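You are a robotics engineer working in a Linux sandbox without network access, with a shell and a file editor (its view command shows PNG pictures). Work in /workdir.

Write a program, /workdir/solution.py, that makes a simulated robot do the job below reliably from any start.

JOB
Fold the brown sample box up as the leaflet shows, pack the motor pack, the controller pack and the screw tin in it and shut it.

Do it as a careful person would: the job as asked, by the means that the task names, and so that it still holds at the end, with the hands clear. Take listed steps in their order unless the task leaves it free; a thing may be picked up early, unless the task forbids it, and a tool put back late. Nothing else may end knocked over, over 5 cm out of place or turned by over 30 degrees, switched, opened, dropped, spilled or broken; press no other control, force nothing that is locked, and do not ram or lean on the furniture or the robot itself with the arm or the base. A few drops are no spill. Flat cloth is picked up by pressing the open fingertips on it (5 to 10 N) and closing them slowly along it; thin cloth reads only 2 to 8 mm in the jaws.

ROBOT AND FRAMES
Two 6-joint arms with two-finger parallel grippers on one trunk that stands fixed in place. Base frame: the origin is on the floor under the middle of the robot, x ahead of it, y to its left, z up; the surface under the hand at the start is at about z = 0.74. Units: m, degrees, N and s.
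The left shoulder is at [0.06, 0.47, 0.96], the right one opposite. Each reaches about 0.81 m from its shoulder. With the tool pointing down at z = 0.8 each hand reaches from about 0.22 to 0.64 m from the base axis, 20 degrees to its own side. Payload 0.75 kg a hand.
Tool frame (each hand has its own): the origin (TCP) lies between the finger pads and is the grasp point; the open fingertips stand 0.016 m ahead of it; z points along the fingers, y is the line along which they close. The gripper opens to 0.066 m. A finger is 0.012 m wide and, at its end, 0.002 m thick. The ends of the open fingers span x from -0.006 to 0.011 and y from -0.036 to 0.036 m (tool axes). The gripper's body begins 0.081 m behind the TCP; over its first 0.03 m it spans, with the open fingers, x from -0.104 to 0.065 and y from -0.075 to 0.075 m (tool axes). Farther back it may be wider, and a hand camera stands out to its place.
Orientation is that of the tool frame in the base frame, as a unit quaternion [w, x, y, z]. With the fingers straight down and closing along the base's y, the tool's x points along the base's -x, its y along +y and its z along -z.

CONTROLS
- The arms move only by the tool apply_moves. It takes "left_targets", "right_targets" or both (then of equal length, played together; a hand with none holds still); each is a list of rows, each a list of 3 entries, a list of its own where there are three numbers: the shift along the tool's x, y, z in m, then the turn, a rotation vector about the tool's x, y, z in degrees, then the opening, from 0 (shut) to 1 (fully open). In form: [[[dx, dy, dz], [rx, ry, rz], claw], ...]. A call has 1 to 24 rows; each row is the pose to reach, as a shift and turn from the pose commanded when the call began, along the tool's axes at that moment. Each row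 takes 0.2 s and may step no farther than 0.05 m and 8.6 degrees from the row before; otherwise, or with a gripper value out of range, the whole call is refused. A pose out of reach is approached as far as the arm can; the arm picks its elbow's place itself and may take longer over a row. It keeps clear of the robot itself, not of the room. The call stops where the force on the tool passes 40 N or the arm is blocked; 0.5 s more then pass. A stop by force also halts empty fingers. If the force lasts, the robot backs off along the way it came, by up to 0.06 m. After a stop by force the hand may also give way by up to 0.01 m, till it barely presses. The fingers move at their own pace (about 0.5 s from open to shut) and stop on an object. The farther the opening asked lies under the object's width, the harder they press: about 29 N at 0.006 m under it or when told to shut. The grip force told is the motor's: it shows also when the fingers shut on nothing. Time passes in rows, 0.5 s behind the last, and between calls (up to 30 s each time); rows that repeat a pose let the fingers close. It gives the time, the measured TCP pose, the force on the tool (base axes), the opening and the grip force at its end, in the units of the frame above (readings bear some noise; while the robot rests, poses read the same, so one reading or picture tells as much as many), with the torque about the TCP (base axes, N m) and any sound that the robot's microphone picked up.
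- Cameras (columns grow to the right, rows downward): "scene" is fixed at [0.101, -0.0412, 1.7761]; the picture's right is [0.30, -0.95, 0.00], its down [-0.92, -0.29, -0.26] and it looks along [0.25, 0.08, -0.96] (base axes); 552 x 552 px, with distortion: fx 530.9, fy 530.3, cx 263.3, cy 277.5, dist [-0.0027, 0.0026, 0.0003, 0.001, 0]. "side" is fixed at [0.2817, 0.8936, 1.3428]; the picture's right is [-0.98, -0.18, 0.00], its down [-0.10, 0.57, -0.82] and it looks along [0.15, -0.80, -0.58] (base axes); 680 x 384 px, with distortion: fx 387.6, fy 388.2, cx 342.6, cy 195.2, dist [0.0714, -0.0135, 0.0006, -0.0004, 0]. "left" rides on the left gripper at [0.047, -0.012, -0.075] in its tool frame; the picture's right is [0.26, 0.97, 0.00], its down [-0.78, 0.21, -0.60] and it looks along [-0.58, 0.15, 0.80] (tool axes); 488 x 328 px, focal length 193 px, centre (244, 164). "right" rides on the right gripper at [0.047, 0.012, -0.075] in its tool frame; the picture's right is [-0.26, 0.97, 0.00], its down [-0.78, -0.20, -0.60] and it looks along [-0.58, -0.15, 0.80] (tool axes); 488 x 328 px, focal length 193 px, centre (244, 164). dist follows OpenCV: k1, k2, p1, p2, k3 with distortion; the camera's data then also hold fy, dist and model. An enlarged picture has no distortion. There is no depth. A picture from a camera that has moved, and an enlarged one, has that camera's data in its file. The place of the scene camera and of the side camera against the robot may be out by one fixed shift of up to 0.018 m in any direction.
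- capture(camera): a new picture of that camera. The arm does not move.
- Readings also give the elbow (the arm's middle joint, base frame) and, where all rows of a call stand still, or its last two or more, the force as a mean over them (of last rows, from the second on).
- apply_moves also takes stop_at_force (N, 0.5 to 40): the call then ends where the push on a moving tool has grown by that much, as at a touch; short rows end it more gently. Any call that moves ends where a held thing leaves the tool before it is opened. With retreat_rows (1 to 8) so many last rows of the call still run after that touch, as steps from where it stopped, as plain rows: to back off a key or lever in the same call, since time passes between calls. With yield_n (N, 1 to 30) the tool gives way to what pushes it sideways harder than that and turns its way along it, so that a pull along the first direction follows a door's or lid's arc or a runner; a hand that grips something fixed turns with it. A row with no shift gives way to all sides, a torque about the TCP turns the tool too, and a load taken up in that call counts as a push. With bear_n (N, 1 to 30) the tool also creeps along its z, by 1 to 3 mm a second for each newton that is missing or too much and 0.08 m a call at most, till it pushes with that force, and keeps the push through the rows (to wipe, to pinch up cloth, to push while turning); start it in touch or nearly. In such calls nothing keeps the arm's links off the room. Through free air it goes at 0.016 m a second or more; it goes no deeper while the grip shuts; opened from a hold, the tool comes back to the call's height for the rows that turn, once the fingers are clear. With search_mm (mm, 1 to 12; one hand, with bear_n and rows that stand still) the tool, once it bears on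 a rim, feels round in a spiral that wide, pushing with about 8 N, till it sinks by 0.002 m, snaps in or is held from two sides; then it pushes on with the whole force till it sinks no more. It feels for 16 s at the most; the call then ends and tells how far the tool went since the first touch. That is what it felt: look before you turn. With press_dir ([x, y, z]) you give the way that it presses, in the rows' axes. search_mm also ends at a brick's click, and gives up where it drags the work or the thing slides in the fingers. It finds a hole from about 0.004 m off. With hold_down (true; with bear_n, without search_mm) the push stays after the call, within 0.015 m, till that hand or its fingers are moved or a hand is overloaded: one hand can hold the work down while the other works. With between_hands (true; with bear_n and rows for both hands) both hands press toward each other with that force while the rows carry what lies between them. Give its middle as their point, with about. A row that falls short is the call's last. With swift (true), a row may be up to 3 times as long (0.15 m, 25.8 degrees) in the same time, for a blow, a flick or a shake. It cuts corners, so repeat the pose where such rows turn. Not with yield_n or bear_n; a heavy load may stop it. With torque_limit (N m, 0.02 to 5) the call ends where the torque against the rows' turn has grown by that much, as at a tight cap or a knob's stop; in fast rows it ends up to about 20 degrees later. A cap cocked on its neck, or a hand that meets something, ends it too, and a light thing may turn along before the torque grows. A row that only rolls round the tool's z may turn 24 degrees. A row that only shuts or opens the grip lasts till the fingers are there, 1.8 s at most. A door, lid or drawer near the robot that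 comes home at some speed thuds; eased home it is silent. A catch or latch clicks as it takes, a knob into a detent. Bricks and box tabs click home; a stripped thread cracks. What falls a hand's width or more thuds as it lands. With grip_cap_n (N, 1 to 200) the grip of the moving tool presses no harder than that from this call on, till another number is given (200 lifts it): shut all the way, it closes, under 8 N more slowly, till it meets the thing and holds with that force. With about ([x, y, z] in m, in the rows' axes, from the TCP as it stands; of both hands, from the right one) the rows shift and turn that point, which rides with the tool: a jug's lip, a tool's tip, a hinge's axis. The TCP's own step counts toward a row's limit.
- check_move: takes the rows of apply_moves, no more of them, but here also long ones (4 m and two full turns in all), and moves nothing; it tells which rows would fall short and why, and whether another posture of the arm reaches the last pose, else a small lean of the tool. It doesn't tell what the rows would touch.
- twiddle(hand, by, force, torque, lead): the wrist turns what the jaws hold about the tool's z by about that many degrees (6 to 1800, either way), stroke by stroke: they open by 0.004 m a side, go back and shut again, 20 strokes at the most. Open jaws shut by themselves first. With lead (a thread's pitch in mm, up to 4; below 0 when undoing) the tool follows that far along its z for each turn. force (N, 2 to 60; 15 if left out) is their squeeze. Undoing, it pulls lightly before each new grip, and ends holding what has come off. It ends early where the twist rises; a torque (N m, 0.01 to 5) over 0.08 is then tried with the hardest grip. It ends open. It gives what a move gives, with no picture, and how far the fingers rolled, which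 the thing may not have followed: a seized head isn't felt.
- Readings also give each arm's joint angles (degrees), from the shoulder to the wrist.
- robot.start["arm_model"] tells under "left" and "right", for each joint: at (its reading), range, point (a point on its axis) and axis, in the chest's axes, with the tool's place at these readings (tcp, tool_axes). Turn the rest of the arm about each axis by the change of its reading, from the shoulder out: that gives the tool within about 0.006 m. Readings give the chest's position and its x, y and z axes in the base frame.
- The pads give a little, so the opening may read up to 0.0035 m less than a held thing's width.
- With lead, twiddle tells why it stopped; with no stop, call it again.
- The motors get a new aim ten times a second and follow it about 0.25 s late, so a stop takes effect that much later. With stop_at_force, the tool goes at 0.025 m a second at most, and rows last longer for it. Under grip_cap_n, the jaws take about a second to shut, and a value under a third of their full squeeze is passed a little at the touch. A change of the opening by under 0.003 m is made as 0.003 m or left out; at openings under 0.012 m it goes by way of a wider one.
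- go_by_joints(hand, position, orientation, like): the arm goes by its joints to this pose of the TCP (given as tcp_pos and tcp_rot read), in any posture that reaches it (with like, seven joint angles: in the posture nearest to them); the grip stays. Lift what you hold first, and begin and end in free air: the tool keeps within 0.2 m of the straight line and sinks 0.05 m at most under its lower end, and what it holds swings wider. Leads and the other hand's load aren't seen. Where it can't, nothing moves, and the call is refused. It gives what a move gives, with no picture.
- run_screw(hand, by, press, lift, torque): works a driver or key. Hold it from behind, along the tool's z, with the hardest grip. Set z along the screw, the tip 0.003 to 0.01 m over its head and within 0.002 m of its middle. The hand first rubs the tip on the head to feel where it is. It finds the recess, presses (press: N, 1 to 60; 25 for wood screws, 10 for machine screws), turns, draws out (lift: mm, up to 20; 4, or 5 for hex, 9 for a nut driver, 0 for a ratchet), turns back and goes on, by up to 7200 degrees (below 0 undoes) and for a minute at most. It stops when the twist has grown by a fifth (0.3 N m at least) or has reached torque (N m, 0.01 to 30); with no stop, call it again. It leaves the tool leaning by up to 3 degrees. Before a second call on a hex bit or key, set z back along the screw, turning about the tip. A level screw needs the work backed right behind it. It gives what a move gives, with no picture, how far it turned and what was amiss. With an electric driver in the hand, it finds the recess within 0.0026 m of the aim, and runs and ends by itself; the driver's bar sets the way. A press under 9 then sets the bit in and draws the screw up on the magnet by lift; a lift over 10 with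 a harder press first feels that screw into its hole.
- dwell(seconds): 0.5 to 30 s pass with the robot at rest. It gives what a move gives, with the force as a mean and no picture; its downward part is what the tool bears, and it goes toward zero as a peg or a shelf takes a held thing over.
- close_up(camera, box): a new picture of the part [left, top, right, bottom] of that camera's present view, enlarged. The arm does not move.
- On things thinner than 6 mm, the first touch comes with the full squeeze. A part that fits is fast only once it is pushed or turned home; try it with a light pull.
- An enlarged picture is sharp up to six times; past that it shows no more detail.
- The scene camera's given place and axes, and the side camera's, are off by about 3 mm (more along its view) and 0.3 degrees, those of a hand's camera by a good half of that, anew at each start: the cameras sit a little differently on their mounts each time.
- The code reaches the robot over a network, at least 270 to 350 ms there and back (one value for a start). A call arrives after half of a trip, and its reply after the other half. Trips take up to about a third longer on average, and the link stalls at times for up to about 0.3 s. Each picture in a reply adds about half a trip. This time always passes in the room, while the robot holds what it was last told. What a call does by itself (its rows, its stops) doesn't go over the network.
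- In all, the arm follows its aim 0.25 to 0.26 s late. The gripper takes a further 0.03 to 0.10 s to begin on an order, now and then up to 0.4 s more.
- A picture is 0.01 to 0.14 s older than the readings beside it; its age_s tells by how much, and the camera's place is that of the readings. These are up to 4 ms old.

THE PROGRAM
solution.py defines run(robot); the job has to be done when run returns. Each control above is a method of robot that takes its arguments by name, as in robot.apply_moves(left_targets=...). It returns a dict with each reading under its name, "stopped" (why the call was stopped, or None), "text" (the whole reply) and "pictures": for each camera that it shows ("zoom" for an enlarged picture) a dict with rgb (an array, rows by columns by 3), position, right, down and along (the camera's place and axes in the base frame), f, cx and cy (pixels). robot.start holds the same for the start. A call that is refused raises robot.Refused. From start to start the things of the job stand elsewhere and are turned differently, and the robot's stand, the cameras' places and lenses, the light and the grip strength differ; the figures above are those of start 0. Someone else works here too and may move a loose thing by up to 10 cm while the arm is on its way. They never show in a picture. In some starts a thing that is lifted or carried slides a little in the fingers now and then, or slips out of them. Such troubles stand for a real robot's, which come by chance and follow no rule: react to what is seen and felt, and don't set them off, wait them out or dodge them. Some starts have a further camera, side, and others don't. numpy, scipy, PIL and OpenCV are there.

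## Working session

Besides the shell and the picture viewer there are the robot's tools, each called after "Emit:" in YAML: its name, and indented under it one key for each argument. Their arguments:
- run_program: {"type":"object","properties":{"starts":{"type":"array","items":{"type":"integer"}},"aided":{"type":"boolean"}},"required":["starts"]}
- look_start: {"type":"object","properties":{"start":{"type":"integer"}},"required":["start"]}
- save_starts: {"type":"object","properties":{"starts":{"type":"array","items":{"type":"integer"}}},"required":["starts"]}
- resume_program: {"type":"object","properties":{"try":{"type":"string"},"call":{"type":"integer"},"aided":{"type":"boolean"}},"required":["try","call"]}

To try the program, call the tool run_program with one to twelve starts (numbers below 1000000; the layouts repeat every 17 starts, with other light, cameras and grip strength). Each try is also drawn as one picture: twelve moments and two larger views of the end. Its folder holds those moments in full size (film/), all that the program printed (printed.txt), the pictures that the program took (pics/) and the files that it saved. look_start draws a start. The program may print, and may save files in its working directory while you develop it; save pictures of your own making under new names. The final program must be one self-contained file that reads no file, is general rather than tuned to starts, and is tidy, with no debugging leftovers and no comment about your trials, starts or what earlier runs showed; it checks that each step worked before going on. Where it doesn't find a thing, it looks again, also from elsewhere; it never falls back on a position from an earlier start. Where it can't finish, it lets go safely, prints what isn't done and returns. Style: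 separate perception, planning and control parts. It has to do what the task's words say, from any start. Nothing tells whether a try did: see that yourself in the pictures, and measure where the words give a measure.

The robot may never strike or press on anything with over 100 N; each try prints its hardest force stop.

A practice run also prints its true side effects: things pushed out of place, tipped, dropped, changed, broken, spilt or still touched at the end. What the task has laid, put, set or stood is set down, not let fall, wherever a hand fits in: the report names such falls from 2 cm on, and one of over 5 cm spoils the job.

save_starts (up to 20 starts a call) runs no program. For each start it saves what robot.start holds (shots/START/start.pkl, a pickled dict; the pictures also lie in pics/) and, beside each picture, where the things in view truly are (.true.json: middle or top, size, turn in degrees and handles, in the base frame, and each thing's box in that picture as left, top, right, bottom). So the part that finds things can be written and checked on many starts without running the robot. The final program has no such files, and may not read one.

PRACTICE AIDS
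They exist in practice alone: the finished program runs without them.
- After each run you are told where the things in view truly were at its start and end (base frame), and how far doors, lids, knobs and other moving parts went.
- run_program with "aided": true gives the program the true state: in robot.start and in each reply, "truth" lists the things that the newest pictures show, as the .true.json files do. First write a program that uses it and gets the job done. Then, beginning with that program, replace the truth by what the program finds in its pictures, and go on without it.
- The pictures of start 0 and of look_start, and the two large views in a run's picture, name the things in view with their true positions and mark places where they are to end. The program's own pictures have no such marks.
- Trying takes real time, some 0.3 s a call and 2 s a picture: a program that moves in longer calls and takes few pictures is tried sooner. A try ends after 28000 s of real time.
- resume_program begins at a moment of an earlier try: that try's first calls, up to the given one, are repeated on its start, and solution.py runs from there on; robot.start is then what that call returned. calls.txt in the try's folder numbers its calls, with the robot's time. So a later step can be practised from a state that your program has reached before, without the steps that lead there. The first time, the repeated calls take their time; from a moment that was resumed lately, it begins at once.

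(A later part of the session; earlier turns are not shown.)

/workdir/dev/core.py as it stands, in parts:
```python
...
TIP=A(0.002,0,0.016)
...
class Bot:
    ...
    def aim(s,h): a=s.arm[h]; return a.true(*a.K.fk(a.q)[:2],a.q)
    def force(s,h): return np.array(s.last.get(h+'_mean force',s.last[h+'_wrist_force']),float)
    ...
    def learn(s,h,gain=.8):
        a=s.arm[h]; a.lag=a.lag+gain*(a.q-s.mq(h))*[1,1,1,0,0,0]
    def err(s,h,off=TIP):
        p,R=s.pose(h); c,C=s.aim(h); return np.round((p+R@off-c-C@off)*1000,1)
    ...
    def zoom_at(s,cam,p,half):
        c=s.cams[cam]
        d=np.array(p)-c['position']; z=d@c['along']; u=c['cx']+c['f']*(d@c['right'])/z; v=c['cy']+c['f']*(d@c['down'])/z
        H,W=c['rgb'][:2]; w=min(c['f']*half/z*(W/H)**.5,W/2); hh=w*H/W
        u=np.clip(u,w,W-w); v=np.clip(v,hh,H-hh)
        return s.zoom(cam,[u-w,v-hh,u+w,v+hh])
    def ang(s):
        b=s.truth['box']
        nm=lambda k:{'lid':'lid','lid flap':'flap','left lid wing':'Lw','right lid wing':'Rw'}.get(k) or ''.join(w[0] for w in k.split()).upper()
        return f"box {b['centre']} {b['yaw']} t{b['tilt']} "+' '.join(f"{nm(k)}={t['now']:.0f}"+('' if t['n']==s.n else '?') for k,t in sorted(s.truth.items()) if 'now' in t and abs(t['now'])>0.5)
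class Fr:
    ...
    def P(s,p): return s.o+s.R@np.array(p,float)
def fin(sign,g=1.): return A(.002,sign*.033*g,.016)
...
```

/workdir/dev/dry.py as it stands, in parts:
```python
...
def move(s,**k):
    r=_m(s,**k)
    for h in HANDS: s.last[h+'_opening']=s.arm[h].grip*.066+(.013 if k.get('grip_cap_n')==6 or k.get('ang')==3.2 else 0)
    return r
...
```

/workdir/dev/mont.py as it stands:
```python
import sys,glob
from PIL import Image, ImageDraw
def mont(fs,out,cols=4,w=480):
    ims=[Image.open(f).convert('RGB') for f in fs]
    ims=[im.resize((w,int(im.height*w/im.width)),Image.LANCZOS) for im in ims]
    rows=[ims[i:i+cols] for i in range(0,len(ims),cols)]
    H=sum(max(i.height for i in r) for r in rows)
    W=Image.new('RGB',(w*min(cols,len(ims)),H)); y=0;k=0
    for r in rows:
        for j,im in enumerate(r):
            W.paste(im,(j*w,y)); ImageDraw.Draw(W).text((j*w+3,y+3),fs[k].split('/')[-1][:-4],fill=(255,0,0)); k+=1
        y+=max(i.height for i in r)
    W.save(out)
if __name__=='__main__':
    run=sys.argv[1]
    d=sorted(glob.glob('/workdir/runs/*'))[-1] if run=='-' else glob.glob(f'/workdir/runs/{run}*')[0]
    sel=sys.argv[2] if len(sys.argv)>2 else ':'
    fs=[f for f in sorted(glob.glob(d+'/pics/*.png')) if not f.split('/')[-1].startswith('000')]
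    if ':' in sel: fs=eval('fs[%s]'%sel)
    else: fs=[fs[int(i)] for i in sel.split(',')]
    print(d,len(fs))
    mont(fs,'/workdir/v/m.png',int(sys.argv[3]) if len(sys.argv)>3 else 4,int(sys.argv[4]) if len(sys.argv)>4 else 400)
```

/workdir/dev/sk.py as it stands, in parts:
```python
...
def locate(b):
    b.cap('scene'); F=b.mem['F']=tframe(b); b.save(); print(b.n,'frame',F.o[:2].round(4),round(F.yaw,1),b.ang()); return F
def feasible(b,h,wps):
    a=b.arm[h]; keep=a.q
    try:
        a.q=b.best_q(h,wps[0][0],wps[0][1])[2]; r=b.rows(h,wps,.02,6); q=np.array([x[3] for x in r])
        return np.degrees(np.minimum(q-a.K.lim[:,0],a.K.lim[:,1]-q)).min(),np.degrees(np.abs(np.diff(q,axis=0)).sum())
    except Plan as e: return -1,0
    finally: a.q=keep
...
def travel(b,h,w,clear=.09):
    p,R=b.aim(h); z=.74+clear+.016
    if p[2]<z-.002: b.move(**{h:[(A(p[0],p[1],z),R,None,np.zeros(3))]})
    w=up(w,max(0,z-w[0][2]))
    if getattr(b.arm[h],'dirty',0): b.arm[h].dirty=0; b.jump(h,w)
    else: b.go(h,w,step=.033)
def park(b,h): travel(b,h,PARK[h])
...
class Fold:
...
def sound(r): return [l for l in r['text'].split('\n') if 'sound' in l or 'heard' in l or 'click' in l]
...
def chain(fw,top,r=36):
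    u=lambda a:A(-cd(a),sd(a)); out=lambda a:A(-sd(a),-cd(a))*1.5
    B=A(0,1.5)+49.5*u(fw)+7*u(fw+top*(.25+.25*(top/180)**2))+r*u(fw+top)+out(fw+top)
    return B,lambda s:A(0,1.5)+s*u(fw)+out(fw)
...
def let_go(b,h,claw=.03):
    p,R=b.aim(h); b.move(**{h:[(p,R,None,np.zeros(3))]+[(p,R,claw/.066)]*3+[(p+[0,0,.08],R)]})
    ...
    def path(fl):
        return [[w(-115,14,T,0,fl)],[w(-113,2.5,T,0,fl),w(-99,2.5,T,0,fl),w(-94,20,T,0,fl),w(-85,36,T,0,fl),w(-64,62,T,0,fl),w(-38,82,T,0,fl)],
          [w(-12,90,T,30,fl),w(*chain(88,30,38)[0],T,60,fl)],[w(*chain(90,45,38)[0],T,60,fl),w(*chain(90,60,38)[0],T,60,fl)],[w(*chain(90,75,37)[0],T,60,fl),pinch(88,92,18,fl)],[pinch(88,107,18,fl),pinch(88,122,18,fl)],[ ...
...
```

Emit:
resume_program:
  try: "038_start0"
  call: 153
  aided: true

```text
start 0: the program ran to its end; ended at 414 s after 15 calls; force stops 0; side effects: none; picture: runs/039_start0/film.png
truly, at the start (base frame, m): brown sample box middle [0.382, 0.159, 0.741], turned 25.0 degrees; motor pack middle [0.466, -0.169, 0.751], turned -46.0 degrees; brown sample box inside top [0.381, 0.16, 0.743], turned 25.0 degrees; controller pack middle [0.306, -0.26, 0.75], turned -6.0 degrees; screw tin middle [0.634, -0.077, 0.75], turned 50.0 degrees; brown sample box left front ear middle [0.32, 0.017, 0.741], turned to -0.0 degrees (shut 90.0, open 0.0); brown sample box left side middle [0.276, 0.11, 0.741], turned to 0.0 degrees (shut 90.0, open 0.0); brown sample box front wall middle [0.424, 0.067, 0.741], turned to -0.0 degrees (shut 90.0, open 0.0); brown sample box wall top middle [0.436, 0.041, 0.741], turned to -0.0 degrees (shut 90.0, open 0.0); brown sample box inner wall middle [0.448, 0.016, 0.741], turned to -0.0 degrees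 (shut 90.0, open 0.0); brown sample box left back ear middle [0.234, 0.201, 0.741], turned to 0.0 degrees (shut 90.0, open 0.0); brown sample box back wall middle [0.339, 0.25, 0.741], turned to -0.0 degrees (shut 90.0, open 0.0); brown sample box right front ear middle [0.53, 0.114, 0.741], turned to -0.0 degrees (shut 90.0, open 0.0); brown sample box right side middle [0.487, 0.207, 0.741], turned to 0.0 degrees (shut 90.0, open 0.0); brown sample box right back ear middle [0.445, 0.299, 0.741], turned to 0.0 degrees (shut 90.0, open 0.0); brown sample box left lid wing middle [0.202, 0.296, 0.741], turned to 0.0 degrees (shut 90.0, open 0.0)
truly, at the end (base frame, m): brown sample box middle [0.396, 0.009, 0.742], turned -2.0 degrees; motor pack middle [0.52, -0.263, 0.751], turned -90.0 degrees; brown sample box inside top [0.396, 0.011, 0.743], turned -2.0 degrees; controller pack middle [0.306, -0.26, 0.75], turned -6.0 degrees; screw tin middle [0.634, -0.077, 0.75], turned 50.0 degrees; brown sample box inner wall middle [0.392, -0.095, 0.809], turned to 47.7 degrees (shut 90.0, open 0.0); brown sample box wall top middle [0.392, -0.1, 0.783], turned to 5.6 degrees (shut 90.0, open 0.0); brown sample box left front ear middle [0.323, -0.068, 0.772], turned to 77.3 degrees (shut 90.0, open 0.0); brown sample box front wall middle [0.392, -0.083, 0.761], turned to 51.9 degrees (shut 90.0, open 0.0); brown sample box right front ear middle [0.463, -0.074, 0.772], turned to 76.3 degrees (shut 90.0, open 0.0); brown sample box lid flap middle [0.408, 0.297, 0.742], turned to 0.0 degrees (shut 90.0, open 0.0); brown sample box left lid wing middle [0.299, 0.213, 0.742], turned to 0.1 degrees (shut 90.0, open 0.0); brown sample box left side middle [0.299, 0.013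, 0.765], turned to 75.6 degrees (shut 90.0, open 0.0); brown sample box lid middle [0.404, 0.206, 0.741], turned to 0.0 degrees (shut 90.0, open 0.0); brown sample box right side middle [0.494, 0.005, 0.765], turned to 75.3 degrees (shut 90.0, open 0.0); brown sample box right lid wing middle [0.51, 0.205, 0.742], turned to 0.1 degrees (shut 90.0, open 0.0)
truly, parts that move: brown sample box left front ear turns from 90 (shut) to 0 (open) degrees: -0 at the start, -0 to 127.1 on the way, 77.3 at the end; brown sample box left side turns from 90 (shut) to 0 (open) degrees: 0 at the start, 0 to 90 on the way, 75.6 at the end; brown sample box front wall turns from 90 (shut) to 0 (open) degrees: -0 at the start, -0 to 91.7 on the way, 51.9 at the end; brown sample box wall top turns from 90 (shut) to 0 (open) degrees: -0 at the start, -0 to 17.8 on the way, 5.6 at the end; brown sample box inner wall turns from 90 (shut) to 0 (open) degrees: -0 at the start, -0 to 67.2 on the way, 47.7 at the end; brown sample box left back ear turns from 90 (shut) to 0 (open) degrees: 0 at the start, 0 to 76.7 on the way, 76.7 at the end; brown sample box back wall turns from 90 (shut) to 0 (open) degrees: -0 at the start, -0.2 to 0.1 on the way, -0 at the end; brown sample box right front ear turns from 90 (shut) to 0 (open) degrees: -0 at the start, -0 to 105.5 on the way, 76.3 at the end
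{0: (np.float64(25.555584298910972), np.float64(404.6052872849709)), 180: (-1, 0)}
155 0 [ 1.8 -2.5 -2.1] [-2. -1.  3.] 0.0 [] box [0.389, 0.001, 0.741] -2.0 t0 IW=12 LBE=77 LFE=77 LS=90 RBE=75 RFE=74 RS=73?
157 1 [ 3.7 -3.7 -1.2] [-1. -3. -1.] 0.0 [] box [0.391, 0.003, 0.741] -1.0 t0 FW=43 IW=29 LBE=77 LFE=86 LS=89 RBE=75 RFE=74 RS=73? WT=11
158 2 [ 3.2 -1.1  1.3] [-2. -4.  2.] 0.0599 [] box [0.391, 0.003, 0.741] -1.0 t0 FW=82 IW=25 LBE=77 LFE=89 LS=89 RBE=75 RFE=87 RS=70 WT=9
159 3 [3.5 0.2 4.3] [-2. -4.  5.] 0.0599 [] box [0.391, 0.003, 0.741] -1.0 t0 FW=91 IW=34 LBE=77 LFE=90 LS=89 RBE=75 RFE=97 RS=71 WT=15
160 4 [3.8 5.3 8.8] [-1. -2.  7.] 0.0559 [] box [0.391, 0.003, 0.741] -1.0 t0 FW=90 IW=56 LBE=77 LFE=90 LS=89 RBE=75 RFE=102 RS=74 WT=18
161 5 [ 4.6  7.4 20.1] [ -7. -10.  23.] 0.0448 [] box [0.391, 0.003, 0.741] -1.0 t0 FW=92 IW=67 LBE=77 LFE=127 LS=89 RBE=75 RFE=106 RS=76 WT=15
STOP 162 stopped in row 6 (right hand): the held thing left the tool; the commanded pose is now the measured one
box [0.392, 0.005, 0.742] -1.0 t0 FW=64 IW=52 LBE=77 LFE=88 LS=90 RBE=75 RFE=81 RS=76 WT=6
167 frame [0.3963 0.0089] -2.4 box [0.396, 0.009, 0.742] -2.0 t0 FW=52 IW=48 LBE=77? LFE=77 LS=76 RBE=75? RFE=76 RS=75 WT=6
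```

```bash
cd /workdir; cat > solution.py <<'EOF'
import sys; sys.path.insert(0,'/workdir/dev')
from sk import *
def run(robot):
    b=Bot(robot,('039_start0',159)); F=b.mem['F']; h='right'
    def w(y,z,t,op,claw=None,f=(0,0,0)): return F.w([-.03,y/1000-.0765,z/1000],Rx(t)@DOWN,(op if claw is None else claw)/66,A(.002,op/2000,.016),F=f)
    def free(fw,top,op=64,r=35):
        B=chain(fw,top,r)[0]; return w(*B,min(45,np.degrees(np.arcsin((B[1]-10)/op))),op)
    for top in(75,90,100,110,120,130,140):
        r=b.move(right=[free(87,top)],step=.005,ang=4); e=b.err(h); print(b.n,top,e,b.force(h).round(),b.ang())
        if r['stopped'] or e[2]>24: break
    b.zoom_at('scene',F.P([0.05,-.06,.03]),.08); b.zoom_at('side',F.P([0.05,-.06,.03]),.08)
EOF
python3 dev/dry.py 0
```

```text
dry ok
```

Emit:
resume_program:
  try: "039_start0"
  call: 159
  aided: true

```text
start 0: the program ran to its end; ended at 401 s after 9 calls; force stops 0; side effects: sample box inner is still touched; sample box left side is still touched; picture: runs/040_start0/film.png
truly, at the start (base frame, m): brown sample box middle [0.382, 0.159, 0.741], turned 25.0 degrees; motor pack middle [0.466, -0.169, 0.751], turned -46.0 degrees; brown sample box inside top [0.381, 0.16, 0.743], turned 25.0 degrees; controller pack middle [0.306, -0.26, 0.75], turned -6.0 degrees; screw tin middle [0.634, -0.077, 0.75], turned 50.0 degrees; brown sample box left front ear middle [0.32, 0.017, 0.741], turned to -0.0 degrees (shut 90.0, open 0.0); brown sample box left side middle [0.276, 0.11, 0.741], turned to 0.0 degrees (shut 90.0, open 0.0); brown sample box front wall middle [0.424, 0.067, 0.741], turned to -0.0 degrees (shut 90.0, open 0.0); brown sample box wall top middle [0.436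, 0.041, 0.741], turned to -0.0 degrees (shut 90.0, open 0.0); brown sample box inner wall middle [0.448, 0.016, 0.741], turned to -0.0 degrees (shut 90.0, open 0.0); brown sample box left back ear middle [0.234, 0.201, 0.741], turned to 0.0 degrees (shut 90.0, open 0.0); brown sample box back wall middle [0.339, 0.25, 0.741], turned to -0.0 degrees (shut 90.0, open 0.0); brown sample box right front ear middle [0.53, 0.114, 0.741], turned to -0.0 degrees (shut 90.0, open 0.0); brown sample box right side middle [0.487, 0.207, 0.741], turned to 0.0 degrees (shut 90.0, open 0.0); brown sample box right back ear middle [0.445, 0.299, 0.741], turned to 0.0 degrees (shut 90.0, open 0.0); brown sample box left lid wing middle [0.202, 0.296, 0.741], turned to 0.0 degrees (shut 90.0, open 0.0)
truly, at the end (base frame, m): brown sample box middle [0.391, 0.003, 0.741], turned -1.0 degrees; motor pack middle [0.52, -0.263, 0.751], turned -90.0 degrees; brown sample box inside top [0.391, 0.005, 0.743], turned -1.0 degrees; controller pack middle [0.306, -0.26, 0.75], turned -6.0 degrees; screw tin middle [0.634, -0.077, 0.75], turned 50.0 degrees; brown sample box wall top middle [0.39, -0.071, 0.794], turned to 17.9 degrees (shut 90.0, open 0.0); brown sample box left side middle [0.299, 0.005, 0.766], turned to 89.3 degrees (shut 90.0, open 0.0); brown sample box inner wall middle [0.39, -0.046, 0.793], turned to 79.3 degrees (shut 90.0, open 0.0); brown sample box front wall middle [0.389, -0.073, 0.766], turned to 91.5 degrees (shut 90.0, open 0.0); brown sample box left front ear middle [0.325, -0.056, 0.766], turned to 114.9 degrees (shut 90.0, open 0.0); brown sample box left back ear middle [0.327, 0.084, 0.766], turned to 76.7 degrees (shut 90.0, open 0.0); brown sample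 box right front ear middle [0.457, -0.063, 0.77], turned to 107.0 degrees (shut 90.0, open 0.0); brown sample box back wall middle [0.393, 0.105, 0.741], turned to 0.0 degrees (shut 90.0, open 0.0); brown sample box right side middle [0.486, 0.002, 0.766], turned to 81.5 degrees (shut 90.0, open 0.0); brown sample box left lid wing middle [0.289, 0.205, 0.742], turned to 0.1 degrees (shut 90.0, open 0.0); brown sample box right back ear middle [0.461, 0.082, 0.77], turned to 75.4 degrees (shut 90.0, open 0.0)
truly, parts that move: brown sample box left front ear turns from 90 (shut) to 0 (open) degrees: -0 at the start, -0 to 118.1 on the way, 114.9 at the end; brown sample box left side turns from 90 (shut) to 0 (open) degrees: 0 at the start, 0 to 90 on the way, 89.3 at the end; brown sample box front wall turns from 90 (shut) to 0 (open) degrees: -0 at the start, -0 to 91.7 on the way, 91.5 at the end; brown sample box wall top turns from 90 (shut) to 0 (open) degrees: -0 at the start, -0 to 17.9 on the way, 17.9 at the end; brown sample box inner wall turns from 90 (shut) to 0 (open) degrees: -0 at the start, -0 to 79.3 on the way, 79.3 at the end; brown sample box left back ear turns from 90 (shut) to 0 (open) degrees: 0 at the start, 0 to 76.7 on the way, 76.7 at the end; brown sample box back wall turns from 90 (shut) to 0 (open) degrees: -0 at the start, -0 to -0 on the way, 0 at the end; brown sample box right front ear turns from 90 (shut) to 0 (open) degrees: -0 at the start, -0 to 107 on the way, 107 at the end
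160 75 [3.4 3.8 8.2] [0. 1. 6.] box [0.391, 0.003, 0.741] -1.0 t0 FW=90 IW=40 LBE=77 LFE=90 LS=89 RBE=75 RFE=98 RS=71 WT=15
161 90 [3.8 3.7 8.9] [-2. -2.  7.] box [0.391, 0.003, 0.741] -1.0 t0 FW=90 IW=53 LBE=77 LFE=90 LS=89 RBE=75 RFE=101 RS=73 WT=16
162 100 [ 3.7  4.8 11.4] [-4. -5. 11.] box [0.391, 0.003, 0.741] -1.0 t0 FW=91 IW=59 LBE=77 LFE=94 LS=89 RBE=75 RFE=102 RS=74 WT=16
163 110 [ 3.7  6.6 15.3] [-3. -5.  8.] box [0.391, 0.003, 0.741] -1.0 t0 FW=91 IW=62 LBE=77 LFE=108 LS=89 RBE=75 RFE=104 RS=75 WT=16
164 120 [ 4.2  8.8 18.7] [-7. -9. 13.] box [0.391, 0.003, 0.741] -1.0 t0 FW=92 IW=64 LBE=77 LFE=118 LS=89 RBE=75 RFE=105 RS=76 WT=17
165 130 [ 4.2 11.4 17.5] [-5. -6. 16.] box [0.391, 0.003, 0.741] -1.0 t0 FW=92 IW=75 LBE=77 LFE=114 LS=89 RBE=75 RFE=107 RS=79 WT=17
166 140 [ 4.4 14.5 21. ] [-4. -5. 19.] box [0.391, 0.003, 0.741] -1.0 t0 FW=92 IW=77 LBE=77 LFE=115 LS=89 RBE=75 RFE=107 RS=80 WT=18
```

```bash
cd /workdir; cat > solution.py <<'EOF'
import sys; sys.path.insert(0,'/workdir/dev')
from sk import *
def run(robot):
    b=Bot(robot,('039_start0',159)); F=b.mem['F']; h='right'
    def w(y,z,t,op,claw=None,f=(0,0,0)): return F.w([-.03,y/1000-.0765,z/1000],Rx(t)@DOWN,(op if claw is None else claw)/66,A(.002,op/2000,.016),F=f)
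    def free(fw,top,f,op=64,r=35):
        B=chain(fw,top,r)[0]; return w(*B,min(45,np.degrees(np.arcsin((B[1]-10)/op))),op,f=f)
    for top,f in((70,(0,0,-3)),(85,(0,-1,-5)),(90,(0,-2,-9)),(95,(0,-3,-13)),(105,(0,-3,-13)),(115,(0,-3,-13)),(125,(0,-4,-12))):
        r=b.move(right=[free(85,top,f)],step=.005,ang=4); e=b.err(h); print(b.n,top,e,b.force(h).round(),b.ang())
        if r['stopped'] or e[2]>24: break
    b.zoom_at('scene',F.P([0.05,-.06,.03]),.08); b.zoom_at('side',F.P([0.05,-.06,.03]),.08)
EOF
python3 dev/dry.py 0
```

```text
dry ok
```

Emit:
resume_program:
  try: "039_start0"
  call: 159
  aided: true

```text
start 0: the program ran to its end; ended at 401 s after 9 calls; force stops 0; side effects: sample box inner is still touched; sample box left side is still touched; picture: runs/041_start0/film.png
truly, at the start (base frame, m): brown sample box middle [0.382, 0.159, 0.741], turned 25.0 degrees; motor pack middle [0.466, -0.169, 0.751], turned -46.0 degrees; brown sample box inside top [0.381, 0.16, 0.743], turned 25.0 degrees; controller pack middle [0.306, -0.26, 0.75], turned -6.0 degrees; screw tin middle [0.634, -0.077, 0.75], turned 50.0 degrees; brown sample box left front ear middle [0.32, 0.017, 0.741], turned to -0.0 degrees (shut 90.0, open 0.0); brown sample box left side middle [0.276, 0.11, 0.741], turned to 0.0 degrees (shut 90.0, open 0.0); brown sample box front wall middle [0.424, 0.067, 0.741], turned to -0.0 degrees (shut 90.0, open 0.0); brown sample box wall top middle [0.436, 0.041, 0.741], turned to -0.0 degrees (shut 90.0, open 0.0); brown sample box inner wall middle [0.448, 0.016, 0.741], turned to -0.0 degrees (shut 90.0, open 0.0); brown sample box left back ear middle [0.234, 0.201, 0.741], turned to 0.0 degrees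 (shut 90.0, open 0.0); brown sample box back wall middle [0.339, 0.25, 0.741], turned to -0.0 degrees (shut 90.0, open 0.0); brown sample box right front ear middle [0.53, 0.114, 0.741], turned to -0.0 degrees (shut 90.0, open 0.0); brown sample box right side middle [0.487, 0.207, 0.741], turned to 0.0 degrees (shut 90.0, open 0.0); brown sample box right back ear middle [0.445, 0.299, 0.741], turned to 0.0 degrees (shut 90.0, open 0.0); brown sample box left lid wing middle [0.202, 0.296, 0.741], turned to 0.0 degrees (shut 90.0, open 0.0)
truly, at the end (base frame, m): brown sample box middle [0.391, 0.003, 0.741], turned -1.0 degrees; motor pack middle [0.52, -0.263, 0.751], turned -90.0 degrees; brown sample box inside top [0.391, 0.005, 0.743], turned -1.0 degrees; controller pack middle [0.306, -0.26, 0.75], turned -6.0 degrees; screw tin middle [0.634, -0.077, 0.75], turned 50.0 degrees; brown sample box wall top middle [0.389, -0.071, 0.794], turned to 17.3 degrees (shut 90.0, open 0.0); brown sample box left side middle [0.299, 0.005, 0.766], turned to 89.3 degrees (shut 90.0, open 0.0); brown sample box front wall middle [0.389, -0.073, 0.766], turned to 91.5 degrees (shut 90.0, open 0.0); brown sample box inner wall middle [0.39, -0.046, 0.792], turned to 82.0 degrees (shut 90.0, open 0.0); brown sample box left front ear middle [0.324, -0.056, 0.766], turned to 115.6 degrees (shut 90.0, open 0.0); brown sample box left back ear middle [0.327, 0.084, 0.766], turned to 76.7 degrees (shut 90.0, open 0.0); brown sample box right front ear middle [0.456, -0.063, 0.77], turned to 105.9 degrees (shut 90.0, open 0.0); brown sample box back wall middle [0.393, 0.104, 0.741], turned to 0.0 degrees (shut 90.0, open 0.0); brown sample box right side middle [0.486,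 0.001, 0.766], turned to 82.2 degrees (shut 90.0, open 0.0); brown sample box left lid wing middle [0.289, 0.205, 0.742], turned to 0.1 degrees (shut 90.0, open 0.0); brown sample box right back ear middle [0.461, 0.082, 0.769], turned to 75.4 degrees (shut 90.0, open 0.0)
truly, parts that move: brown sample box left front ear turns from 90 (shut) to 0 (open) degrees: -0 at the start, -0 to 116.2 on the way, 115.6 at the end; brown sample box left side turns from 90 (shut) to 0 (open) degrees: 0 at the start, 0 to 89.4 on the way, 89.3 at the end; brown sample box front wall turns from 90 (shut) to 0 (open) degrees: -0 at the start, -0 to 91.6 on the way, 91.5 at the end; brown sample box wall top turns from 90 (shut) to 0 (open) degrees: -0 at the start, -0 to 17.3 on the way, 17.3 at the end; brown sample box inner wall turns from 90 (shut) to 0 (open) degrees: -0 at the start, -0 to 82 on the way, 82 at the end; brown sample box left back ear turns from 90 (shut) to 0 (open) degrees: 0 at the start, 0 to 76.7 on the way, 76.7 at the end; brown sample box back wall turns from 90 (shut) to 0 (open) degrees: -0 at the start, -0 to -0 on the way, 0 at the end; brown sample box right front ear turns from 90 (shut) to 0 (open) degrees: -0 at the start, -0 to 106.2 on the way, 105.9 at the end
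160 70 [2.4 1.1 2.9] [1. 1. 7.] box [0.391, 0.003, 0.741] -1.0 t0 FW=90 IW=36 LBE=77 LFE=90? LS=89 RBE=75 RFE=97 RS=71 WT=15
161 85 [2.1 0.1 2.2] [-1. -1.  9.] box [0.391, 0.003, 0.741] -1.0 t0 FW=90 IW=53 LBE=77 LFE=90? LS=89 RBE=75 RFE=101 RS=73 WT=17
162 90 [ 1.8 -0.1  2.2] [-0.  0. 15.] box [0.391, 0.003, 0.741] -1.0 t0 FW=91 IW=58 LBE=77 LFE=90? LS=89 RBE=75 RFE=102 RS=74 WT=17
163 95 [ 1.8 -0.1  3.1] [ 1.  0. 17.] box [0.391, 0.003, 0.741] -1.0 t0 FW=91 IW=63 LBE=77 LFE=90? LS=89 RBE=75 RFE=103 RS=75 WT=16
164 105 [1.7 0.8 6.7] [-4. -4. 22.] box [0.391, 0.003, 0.741] -1.0 t0 FW=92 IW=68 LBE=77 LFE=90? LS=89 RBE=75 RFE=104 RS=76 WT=15
165 115 [1.7 1.7 8.5] [-2. -3. 18.] box [0.391, 0.003, 0.741] -1.0 t0 FW=91 IW=77 LBE=77 LFE=90? LS=89 RBE=75 RFE=105 RS=79 WT=16
166 125 [ 2.   3.6 12.1] [-4. -4. 28.] box [0.391, 0.003, 0.741] -1.0 t0 FW=92 IW=79 LBE=77 LFE=90? LS=89 RBE=75 RFE=106 RS=81 WT=17
```

```bash
cd /workdir; cat >> dev/sk.py <<'EOF'
def roll_path(F,sx,fl,T=45,X0=0,XB=64):
    sg=1 if fl==0 else -1
    def w(B,t,rho,op,claw=None,f=(0,0,0)):
        R=Rx(t)@Rz(sx*rho)@DOWN@Rz(fl); low=-np.sign(R[2,0]) if rho>0 else 0
        return F.w([sx*B[0]/1000,B[1]/1000-.0765,B[2]/1000],R,(op if claw is None else claw)/66,A(.002+low*.005*min(1,rho/20),sg*op/2000,.016),F=f)
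    def ab(B,Q,claw=None,f=(0,0,0)):
        d=A(*B)-Q; D=np.hypot(d[1],d[2]); return w(B,np.degrees(np.arctan2(d[2],d[1])),np.degrees(np.arctan2(-d[0],D)),min(66,np.linalg.norm(d)),claw,f)
    c=lambda fw,top,r=36,X=XB:(X,*chain(fw,top,r)[0])
    def side(top,X,dy,dz,f,fw=89):
        B=c(fw,top); return ab(B,A(X,B[1]-dy,B[2]-dz),f=f)
    def pinch(fw,top,s,f=(0,0,0),claw=None): return ab(c(fw,top),A(XB,*chain(fw,top)[1](s)),claw,f)
    B=c(86,147)
    return [[w((X0,-115,14),T,0,0)],
      [w((X0,y,z),T,0,0) for y,z in((-113,2.5),(-99,2.5),(-94,20),(-85,36),(-64,62),(-38,82))],
      [w((X0+25,-12,90),T,20,20),w(c(88,30,38),T,50,60)],
      [side(45,116,24,27,(0,1,-1)),side(60,116,24,29,(0,1,-2)),side(70,114,24,29,(0,1,-2))],
      [side(72,X,24,29,(0,1,-2)) for X in(108,102,96,91)],
      [side(90,91,24,29,(-sx,0,-3)),side(110,91,24,27,(-sx,0,-3))],
      [side(130,91,21,21,(-sx,0,-3),88),side(147,91,18,16,(-sx,-1,-3),86)],
      [ab(B,A(*Q),f=(0,-2,-3)) for Q in((99,8,10),(101,-4,9),(99,-14,9),(85,-16,9),(XB,-14,12))],
      [pinch(88,152,16,(0,0,-2))],[pinch(89,166,16,(0,0,-1))],[pinch(90,180,14,claw=4)]]
def front(b,F,sx=1,h='right'):
    sc={f:feasible(b,h,sum(roll_path(F,sx,f),[])) for f in(0,180)}; fl=max(sc,key=lambda f:sc[f][0]); print(sc)
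    b.arm[h].off=TIP; P=roll_path(F,sx,fl); travel(b,h,P[0][0])
    for i,seg in enumerate(P):
        last=i==len(P)-1
        r=b.move(**{h:seg},step=.006,ang=4,hold=3*last,grip_cap_n=25 if last else 200)
        if i==0: b.learn(h)
        e=b.err(h); print(b.n,i,e,b.force(h).round(),b.last[h+'_opening'],sound(r),' '.join(x for x in b.ang().split() if 'BE' not in x))
        if r['stopped'] or np.abs(e).max()>14: break
    b.zoom_at('side',F.P([0.05,-.06,.03]),.08)
    p,R=b.aim(h); b.move(**{h:[(p,R,.4)]*3+[(p+[0,-.005,.09],R,.4)]}); print(b.ang())
EOF
cat > solution.py <<'EOF'
import sys; sys.path.insert(0,'/workdir/dev')
from sk import *
def run(robot):
    b=Bot(robot,('038_start0',153)); F=b.mem['F']
    front(b,F); let_go(b,'left'); park(b,'left'); park(b,'right'); F=locate(b)
    b.zoom_at('scene',F.P([0,0,.03]),.15)
EOF
python3 dev/dry.py 0 -v | head -1; python3 dev/dry.py 0; python3 -c "
import sys; sys.path.insert(0,'dev')
from sk import *
F=Fr((0,.0765),0)
for seg in roll_path(F,1,0):
  for p,R,g,f in seg[-1:]: print(((p+R@fin(1,g)-F.o*[0,0,1])*1000).round(),((p+R@fin(-1,g)-F.o*[0,0,1])*1000).round(),round(g*66),R[:,0].round(2))"
```

```text
{0: (np.float64(13.512743877879121), np.float64(568.2897150240912)), 180: (-1, 0)}
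dry ok
[   0. -115.   14.] [   0. -115.   14.] 0 [-1.  0.  0.]
[  0. -38.  82.] [  0. -38.  82.] 0 [-1.  0.  0.]
[67. 18. 95.] [113.  -9.  68.] 60 [-0.64 -0.54 -0.54]
[67. 37. 75.] [117.  13.  46.] 63 [-0.6  -0.51 -0.62]
[68. 37. 73.] [95. 13. 44.] 46 [-0.81 -0.37 -0.45]
[68. 40. 49.] [95. 16. 22.] 45 [-0.8  -0.4  -0.45]
[67. 28. 29.] [94. 10. 13.] 36 [-0.67 -0.56 -0.5 ]
[64. 25. 27.] [ 64. -14.  12.] 42 [-1.  0.  0.]
[64. 24. 24.] [64. -2. 17.] 27 [-1.  0.  0.]
[64. 17. 18.] [64. -2. 17.] 18 [-1.  0.  0.]
[64.  5. 15.] [64.  2. 15.] 4 [-1.  0.  0.]
```

Emit:
resume_program:
  try: "038_start0"
  call: 153
  aided: true

```text
start 0: the program ran to its end; ended at 424 s after 20 calls; force stops 0; side effects: none; picture: runs/042_start0/film.png
truly, at the start (base frame, m): brown sample box middle [0.382, 0.159, 0.741], turned 25.0 degrees; motor pack middle [0.466, -0.169, 0.751], turned -46.0 degrees; brown sample box inside top [0.381, 0.16, 0.743], turned 25.0 degrees; controller pack middle [0.306, -0.26, 0.75], turned -6.0 degrees; screw tin middle [0.634, -0.077, 0.75], turned 50.0 degrees; brown sample box left front ear middle [0.32, 0.017, 0.741], turned to -0.0 degrees (shut 90.0, open 0.0); brown sample box left side middle [0.276, 0.11, 0.741], turned to 0.0 degrees (shut 90.0, open 0.0); brown sample box front wall middle [0.424, 0.067, 0.741], turned to -0.0 degrees (shut 90.0, open 0.0); brown sample box wall top middle [0.436, 0.041, 0.741], turned to -0.0 degrees (shut 90.0, open 0.0); brown sample box inner wall middle [0.448, 0.016, 0.741], turned to -0.0 degrees (shut 90.0, open 0.0); brown sample box left back ear middle [0.234, 0.201, 0.741], turned to 0.0 degrees (shut 90.0, open 0.0); brown sample box back wall middle [0.339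, 0.25, 0.741], turned to -0.0 degrees (shut 90.0, open 0.0); brown sample box right front ear middle [0.53, 0.114, 0.741], turned to -0.0 degrees (shut 90.0, open 0.0); brown sample box right side middle [0.487, 0.207, 0.741], turned to 0.0 degrees (shut 90.0, open 0.0); brown sample box right back ear middle [0.445, 0.299, 0.741], turned to 0.0 degrees (shut 90.0, open 0.0); brown sample box left lid wing middle [0.202, 0.296, 0.741], turned to 0.0 degrees (shut 90.0, open 0.0)
truly, at the end (base frame, m): brown sample box middle [0.389, 0.0, 0.742], turned -3.0 degrees; motor pack middle [0.52, -0.263, 0.751], turned -90.0 degrees; brown sample box inside top [0.389, 0.002, 0.743], turned -3.0 degrees; controller pack middle [0.306, -0.26, 0.75], turned -6.0 degrees; screw tin middle [0.634, -0.077, 0.75], turned 50.0 degrees; brown sample box wall top middle [0.384, -0.107, 0.782], turned to 56.5 degrees (shut 90.0, open 0.0); brown sample box inner wall middle [0.385, -0.088, 0.801], turned to 33.0 degrees (shut 90.0, open 0.0); brown sample box left front ear middle [0.315, -0.076, 0.772], turned to 77.3 degrees (shut 90.0, open 0.0); brown sample box front wall middle [0.385, -0.092, 0.76], turned to 49.8 degrees (shut 90.0, open 0.0); brown sample box right front ear middle [0.455, -0.084, 0.772], turned to 75.5 degrees (shut 90.0, open 0.0); brown sample box lid flap middle [0.403, 0.289, 0.742], turned to 0.0 degrees (shut 90.0, open 0.0); brown sample box left lid wing middle [0.293, 0.205, 0.742], turned to 0.9 degrees (shut 90.0, open 0.0); brown sample box left side middle [0.292, 0.005, 0.765], turned to 75.7 degrees (shut 90.0, open 0.0); brown sample box lid middle [0.399, 0.197, 0.741], turned to 0.0 degrees (shut 90.0, open 0.0); brown sample box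 right side middle [0.487, -0.005, 0.765], turned to 75.6 degrees (shut 90.0, open 0.0); brown sample box right lid wing middle [0.504, 0.195, 0.742], turned to 0.1 degrees (shut 90.0, open 0.0)
truly, parts that move: brown sample box left front ear turns from 90 (shut) to 0 (open) degrees: -0 at the start, -0 to 90.1 on the way, 77.3 at the end; brown sample box left side turns from 90 (shut) to 0 (open) degrees: 0 at the start, 0 to 90 on the way, 75.7 at the end; brown sample box front wall turns from 90 (shut) to 0 (open) degrees: -0 at the start, -0 to 90.6 on the way, 49.8 at the end; brown sample box wall top turns from 90 (shut) to 0 (open) degrees: -0 at the start, -0 to 97.4 on the way, 56.5 at the end; brown sample box inner wall turns from 90 (shut) to 0 (open) degrees: -0 at the start, -0 to 62.8 on the way, 33 at the end; brown sample box left back ear turns from 90 (shut) to 0 (open) degrees: 0 at the start, 0 to 76.7 on the way, 76.7 at the end; brown sample box back wall turns from 90 (shut) to 0 (open) degrees: -0 at the start, -0 to -0 on the way, -0 at the end; brown sample box right front ear turns from 90 (shut) to 0 (open) degrees: -0 at the start, -0 to 99.3 on the way, 75.5 at the end
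{0: (np.float64(13.512743877879121), np.float64(568.2897150240912)), 180: (-1, 0)}
155 0 [ 2.  -1.8 -1.8] [-2. -1.  3.] 0.0 [] box [0.389, 0.001, 0.741] -2.0 t0 IW=12 LFE=77 LS=90 RFE=74 RS=73?
157 1 [ 4.6 -5.4 -0.9] [ 0. -3. -3.] 0.0 [] box [0.391, 0.003, 0.741] -1.0 t0 FW=41 IW=30 LFE=85 LS=89 RFE=74 RS=73 WT=12
158 2 [-0.6 -2.  -0.1] [-5. -4.  2.] 0.0596 [] box [0.391, 0.004, 0.741] -1.0 t0 FW=85 IW=24 LFE=89 LS=89 RFE=88 RS=70 WT=7
159 3 [ 1.9 -0.7  3.6] [-4. -5.  6.] 0.0633 [] box [0.391, 0.004, 0.741] -1.0 t0 FW=91 IW=36 LFE=90 LS=89 RFE=99 RS=71 WT=20
160 4 [ 7.6 -3.7  4. ] [ 7.  0. -1.] 0.047 [] box [0.391, 0.003, 0.741] -1.0 t0 FW=90 IW=34 LFE=90 LS=90 RFE=92 RS=83 WT=21
161 5 [ 9.2 -4.   6.5] [ 0. -2.  8.] 0.0451 [] box [0.391, 0.004, 0.741] -1.0 t0 FW=88 IW=49 LFE=90 LS=90 RFE=90 RS=86 WT=51
162 6 [6.1 0.8 9.1] [3. 3. 2.] 0.0366 [] box [0.39, 0.002, 0.741] -2.0 t0 FW=87 IW=50 LFE=90 LS=90 RFE=89 RS=89 WT=88
163 7 [ 3.5 -2.6  1.8] [4. 5. 0.] 0.0418 [] box [0.389, 0.0, 0.741] -3.0 t0 FW=88 IW=46 LFE=90 LS=90 RFE=90 RS=90 WT=96
164 8 [ 1.4 -2.8  1.8] [-6. -6.  6.] 0.0278 [] box [0.388, -0.002, 0.741] -4.0 t0 FW=88 IW=47 LFE=90 LS=90 RFE=90 RS=90 WT=97
165 9 [ 2.3 -1.6  2.7] [-5. -6.  4.] 0.02 [] box [0.388, -0.001, 0.741] -3.0 t0 FW=89 IW=62 LFE=90 LS=90 RFE=90 RS=90 WT=97
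166 10 [2.2 2.1 6.1] [-4. -5.  5.] 0.0196 [] box [0.388, -0.001, 0.741] -3.0 t0 FW=89 IW=63 LFE=90 LS=90 RFE=90 RS=90 WT=97
box [0.389, 0.0, 0.741] -3.0 t0 FW=50 IW=33 LBE=77 LFE=87 Lw=1 LS=89 RBE=75 RFE=76 RS=76 WT=56
172 frame [0.3892 0.0004] -2.9 box [0.389, 0.0, 0.742] -3.0 t0 FW=50 IW=33 LBE=77? LFE=77 Lw=1 LS=76 RBE=75? RFE=76 RS=76 WT=56
```

```bash
cd /workdir; python3 dev/mont.py - -3: 3 600; tail -22 runs/042_start0/calls.txt | tr '\n' ';'
```

```text
/workdir/runs/042_start0 3
152 371.4 s apply_moves;153 373.0 s apply_moves;154 375.9 s apply_moves;155 379.6 s apply_moves;156 385.4 s apply_moves;157 386.4 s apply_moves;158 391.0 s apply_moves;159 393.2 s apply_moves;160 395.5 s apply_moves;161 397.2 s apply_moves;162 399.4 s apply_moves;163 404.8 s apply_moves;164 406.1 s apply_moves;165 407.5 s apply_moves;166 409.4 s apply_moves;167 409.7 s close_up;168 412.7 s apply_moves;169 415.8 s apply_moves;170 420.0 s apply_moves;171 422.7 s apply_moves;172 423.0 s capture;173 423.6 s close_up;
```

View /workdir/v/m.png

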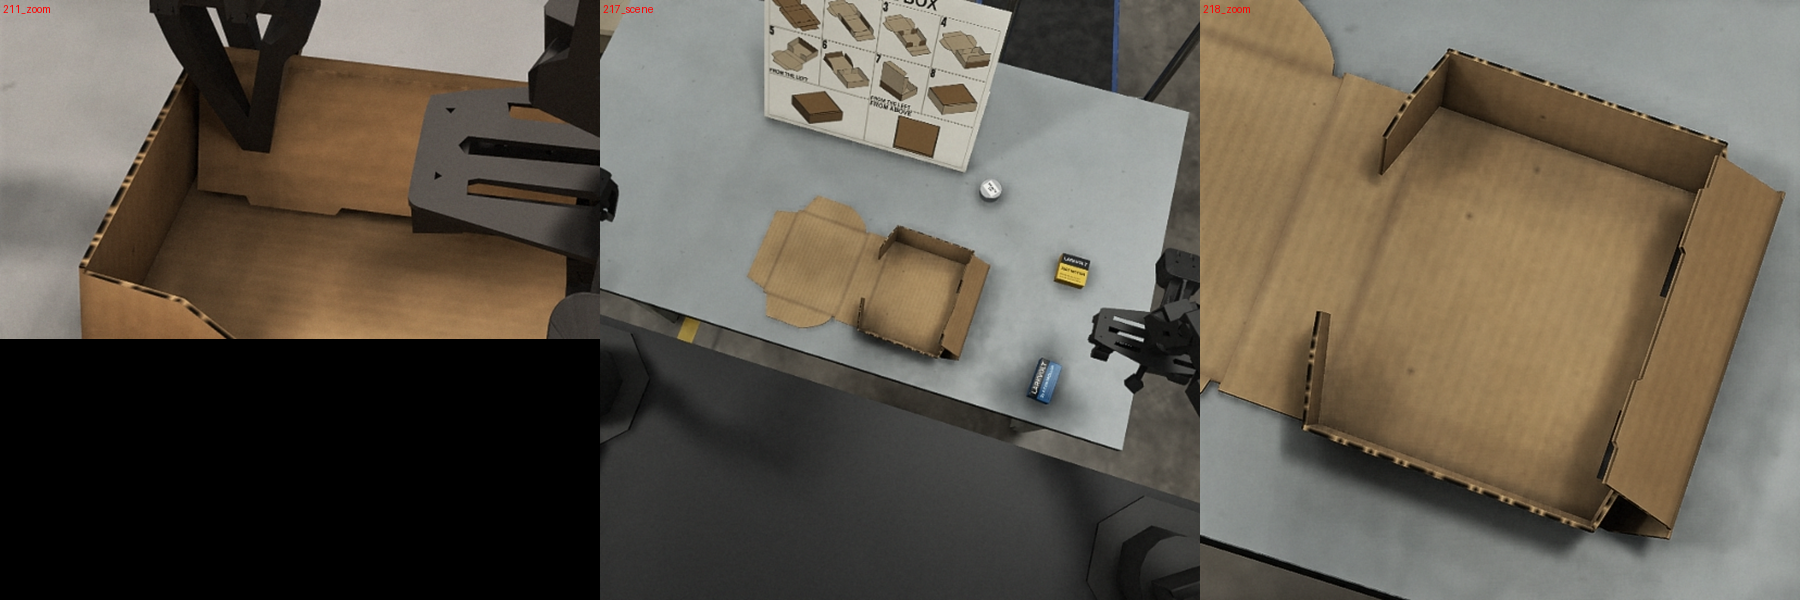

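```bash
cd /workdir; cat > solution.py <<'EOF'
import sys; sys.path.insert(0,'/workdir/dev')
from sk import *
def run(robot):
    b=Bot(robot,('042_start0',164)); F=b.mem['F']; h='right'
    def w(y,z,t,op,claw=None,f=(0,0,0)): return F.w([.064,y/1000-.0765,z/1000],Rx(t)@DOWN,(op if claw is None else claw)/66,A(.002,op/2000,.016),F=f)
    for seg,k in(([w(25,17,5,28),w(22,14,-5,26)],{}),([w(17,15,-1,20,14)],{}),([w(12,16,3,14,6)],{}),([w(8.5,16,3,10,0)],dict(hold=3))):
        r=b.move(right=seg,step=.004,ang=3,**k); print(b.n,b.err(h),b.force(h).round(),b.last[h+'_opening'],b.last[h+'_grasp_force'],sound(r),b.ang())
    print(r['text'][-600:])
    b.zoom_at('side',F.P([0.05,-.06,.03]),.08)
    p,R=b.aim(h); b.move(**{h:[(p,R,.4)]*3+[(p+[0,0,.09],R,.4)]}); print(b.ang())
    let_go(b,'left'); park(b,'left'); park(b,'right'); F=locate(b)
    b.zoom_at('scene',F.P([0,0,.03]),.15)
EOF
python3 dev/dry.py 0
```

```text
dry ok
```

Emit:
resume_program:
  try: "042_start0"
  call: 164
  aided: true

```text
start 0: the program ran to its end; ended at 428 s after 12 calls; force stops 0; side effects: none; picture: runs/043_start0/film.png
truly, at the start (base frame, m): brown sample box middle [0.382, 0.159, 0.741], turned 25.0 degrees; motor pack middle [0.466, -0.169, 0.751], turned -46.0 degrees; brown sample box inside top [0.381, 0.16, 0.743], turned 25.0 degrees; controller pack middle [0.306, -0.26, 0.75], turned -6.0 degrees; screw tin middle [0.634, -0.077, 0.75], turned 50.0 degrees; brown sample box left front ear middle [0.32, 0.017, 0.741], turned to -0.0 degrees (shut 90.0, open 0.0); brown sample box left side middle [0.276, 0.11, 0.741], turned to 0.0 degrees (shut 90.0, open 0.0); brown sample box front wall middle [0.424, 0.067, 0.741], turned to -0.0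 degrees (shut 90.0, open 0.0); brown sample box wall top middle [0.436, 0.041, 0.741], turned to -0.0 degrees (shut 90.0, open 0.0); brown sample box inner wall middle [0.448, 0.016, 0.741], turned to -0.0 degrees (shut 90.0, open 0.0); brown sample box left back ear middle [0.234, 0.201, 0.741], turned to 0.0 degrees (shut 90.0, open 0.0); brown sample box back wall middle [0.339, 0.25, 0.741], turned to -0.0 degrees (shut 90.0, open 0.0); brown sample box right front ear middle [0.53, 0.114, 0.741], turned to -0.0 degrees (shut 90.0, open 0.0); brown sample box right side middle [0.487, 0.207, 0.741], turned to 0.0 degrees (shut 90.0, open 0.0); brown sample box right back ear middle [0.445, 0.299, 0.741], turned to 0.0 degrees (shut 90.0, open 0.0); brown sample box left lid wing middle [0.202, 0.296, 0.741], turned to 0.0 degrees (shut 90.0, open 0.0)
truly, at the end (base frame, m): brown sample box middle [0.391, -0.001, 0.742], turned -2.0 degrees; motor pack middle [0.52, -0.263, 0.751], turned -90.0 degrees; brown sample box inside top [0.391, 0.001, 0.743], turned -2.0 degrees; controller pack middle [0.306, -0.26, 0.75], turned -6.0 degrees; screw tin middle [0.634, -0.077, 0.75], turned 50.0 degrees; brown sample box wall top middle [0.389, -0.075, 0.792], turned to 70.2 degrees (shut 90.0, open 0.0); brown sample box left front ear middle [0.326, -0.072, 0.766], turned to 89.6 degrees (shut 90.0, open 0.0); brown sample box front wall middle [0.389, -0.078, 0.766], turned to 89.5 degrees (shut 90.0, open 0.0); brown sample box inner wall middle [0.389, -0.069, 0.769], turned to 104.7 degrees (shut 90.0, open 0.0); brown sample box right front ear middle [0.452, -0.076, 0.767], turned to 89.6 degrees (shut 90.0, open 0.0); brown sample box lid flap middle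 [0.4, 0.288, 0.742], turned to 0.0 degrees (shut 90.0, open 0.0); brown sample box left side middle [0.299, 0.002, 0.766], turned to 89.4 degrees (shut 90.0, open 0.0); brown sample box left lid wing middle [0.292, 0.203, 0.742], turned to 0.6 degrees (shut 90.0, open 0.0); brown sample box lid middle [0.397, 0.196, 0.742], turned to -0.1 degrees (shut 90.0, open 0.0); brown sample box right side middle [0.483, -0.004, 0.766], turned to 88.3 degrees (shut 90.0, open 0.0); brown sample box right lid wing middle [0.503, 0.196, 0.742], turned to 0.1 degrees (shut 90.0, open 0.0)
truly, parts that move: brown sample box left front ear turns from 90 (shut) to 0 (open) degrees: -0 at the start, -0 to 90.1 on the way, 89.6 at the end; brown sample box left side turns from 90 (shut) to 0 (open) degrees: 0 at the start, 0 to 91.7 on the way, 89.4 at the end; brown sample box front wall turns from 90 (shut) to 0 (open) degrees: -0 at the start, -0 to 90.6 on the way, 89.5 at the end; brown sample box wall top turns from 90 (shut) to 0 (open) degrees: -0 at the start, -0 to 97.1 on the way, 70.2 at the end; brown sample box inner wall turns from 90 (shut) to 0 (open) degrees: -0 at the start, -0 to 105 on the way, 104.7 at the end; brown sample box left back ear turns from 90 (shut) to 0 (open) degrees: 0 at the start, 0 to 76.7 on the way, 76.7 at the end; brown sample box back wall turns from 90 (shut) to 0 (open) degrees: -0 at the start, -0 to 1.4 on the way, 0.1 at the end; brown sample box right front ear turns from 90 (shut) to 0 (open) degrees: -0 at the start, -0 to 99.3 on the way, 89.6 at the end
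STOP 165 stopped in row 7 (right hand): the held thing left the tool; the commanded pose is now the measured one
165 [ 0. -0. -0.] [2. 2. 3.] 0.0266 3.0 [] box [0.389, 0.0, 0.742] -3.0 t0 FW=89 IW=56 LBE=77 LFE=90 LS=90 RBE=75 RFE=90 RS=90 WT=97
166 [ 6.1  2.9 13.1] [ 6.  5. -5.] 0.017 14.1 [] box [0.391, 0.002, 0.746] -1.0 t3 BW=1 FW=89 IW=82 LBE=77 LFE=90 LS=92 RBE=75 RFE=90 RS=89 WT=83
167 [ 6.1  2.9 13.7] [ 6.  5. -3.] 0.0115 22.0 [] box [0.391, 0.002, 0.747] -1.0 t3 BW=1 FW=89 IW=103 LBE=77 LFE=90 Lw=1 LS=92 RBE=75 RFE=90 RS=89 WT=71
168 [ 5.5  3.7 13.8] [ 5.  6. -3.] 0.0111 20.2 [] box [0.391, 0.002, 0.747] -2.0 t3 BW=1 FW=90 IW=105 LBE=77 LFE=90 Lw=1 LS=92 RBE=75 RFE=90 RS=89 WT=70
angles: [53.9, 34.9, 0.0, 103.0, 36.9, 26.7, 114.4]
left_elbow: [0.1899, 0.292, 1.172]
right_tcp_pos: [0.4558, -0.0706, 0.785]
right_tcp_rot: [0.028, 0.02, 0.999, 0.027]
right_wrist_force: [5.1, 5.6, -2.5]
right_mean force: [5.46, 5.55, -2.88]
right_wrist_torque: [-0.16, -0.01, -0.13]
right_opening: 0.0111
right_grasp_force: 20.2
right_joint angles: [45.3, 51.1, 0.0, 62.0, -0.1, 62.5, 47.6]
right_elbow: [0.2507, -0.2771, 1.1019]
right joints allow a turn about the tool's z of: [120.0, -220.0]
chest position: [0.0, -0.0001, 0.9601]
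chest axes: [[1.0, 0.0, 0.0], [0.0, 1.0, 0.0], [0.0, 0.0, 1.0]]
box [0.39, 0.001, 0.742] -2.0 t0 FW=90 IW=105 LBE=77 LFE=90 Lw=1 LS=89 RBE=75 RFE=90 RS=88 WT=70
175 frame [ 0.3911 -0.0009] -1.8 box [0.391, -0.001, 0.742] -2.0 t0 FW=90 IW=105 LBE=77? LFE=90 Lw=1 LS=89 RBE=75? RFE=90 RS=88 WT=70
```

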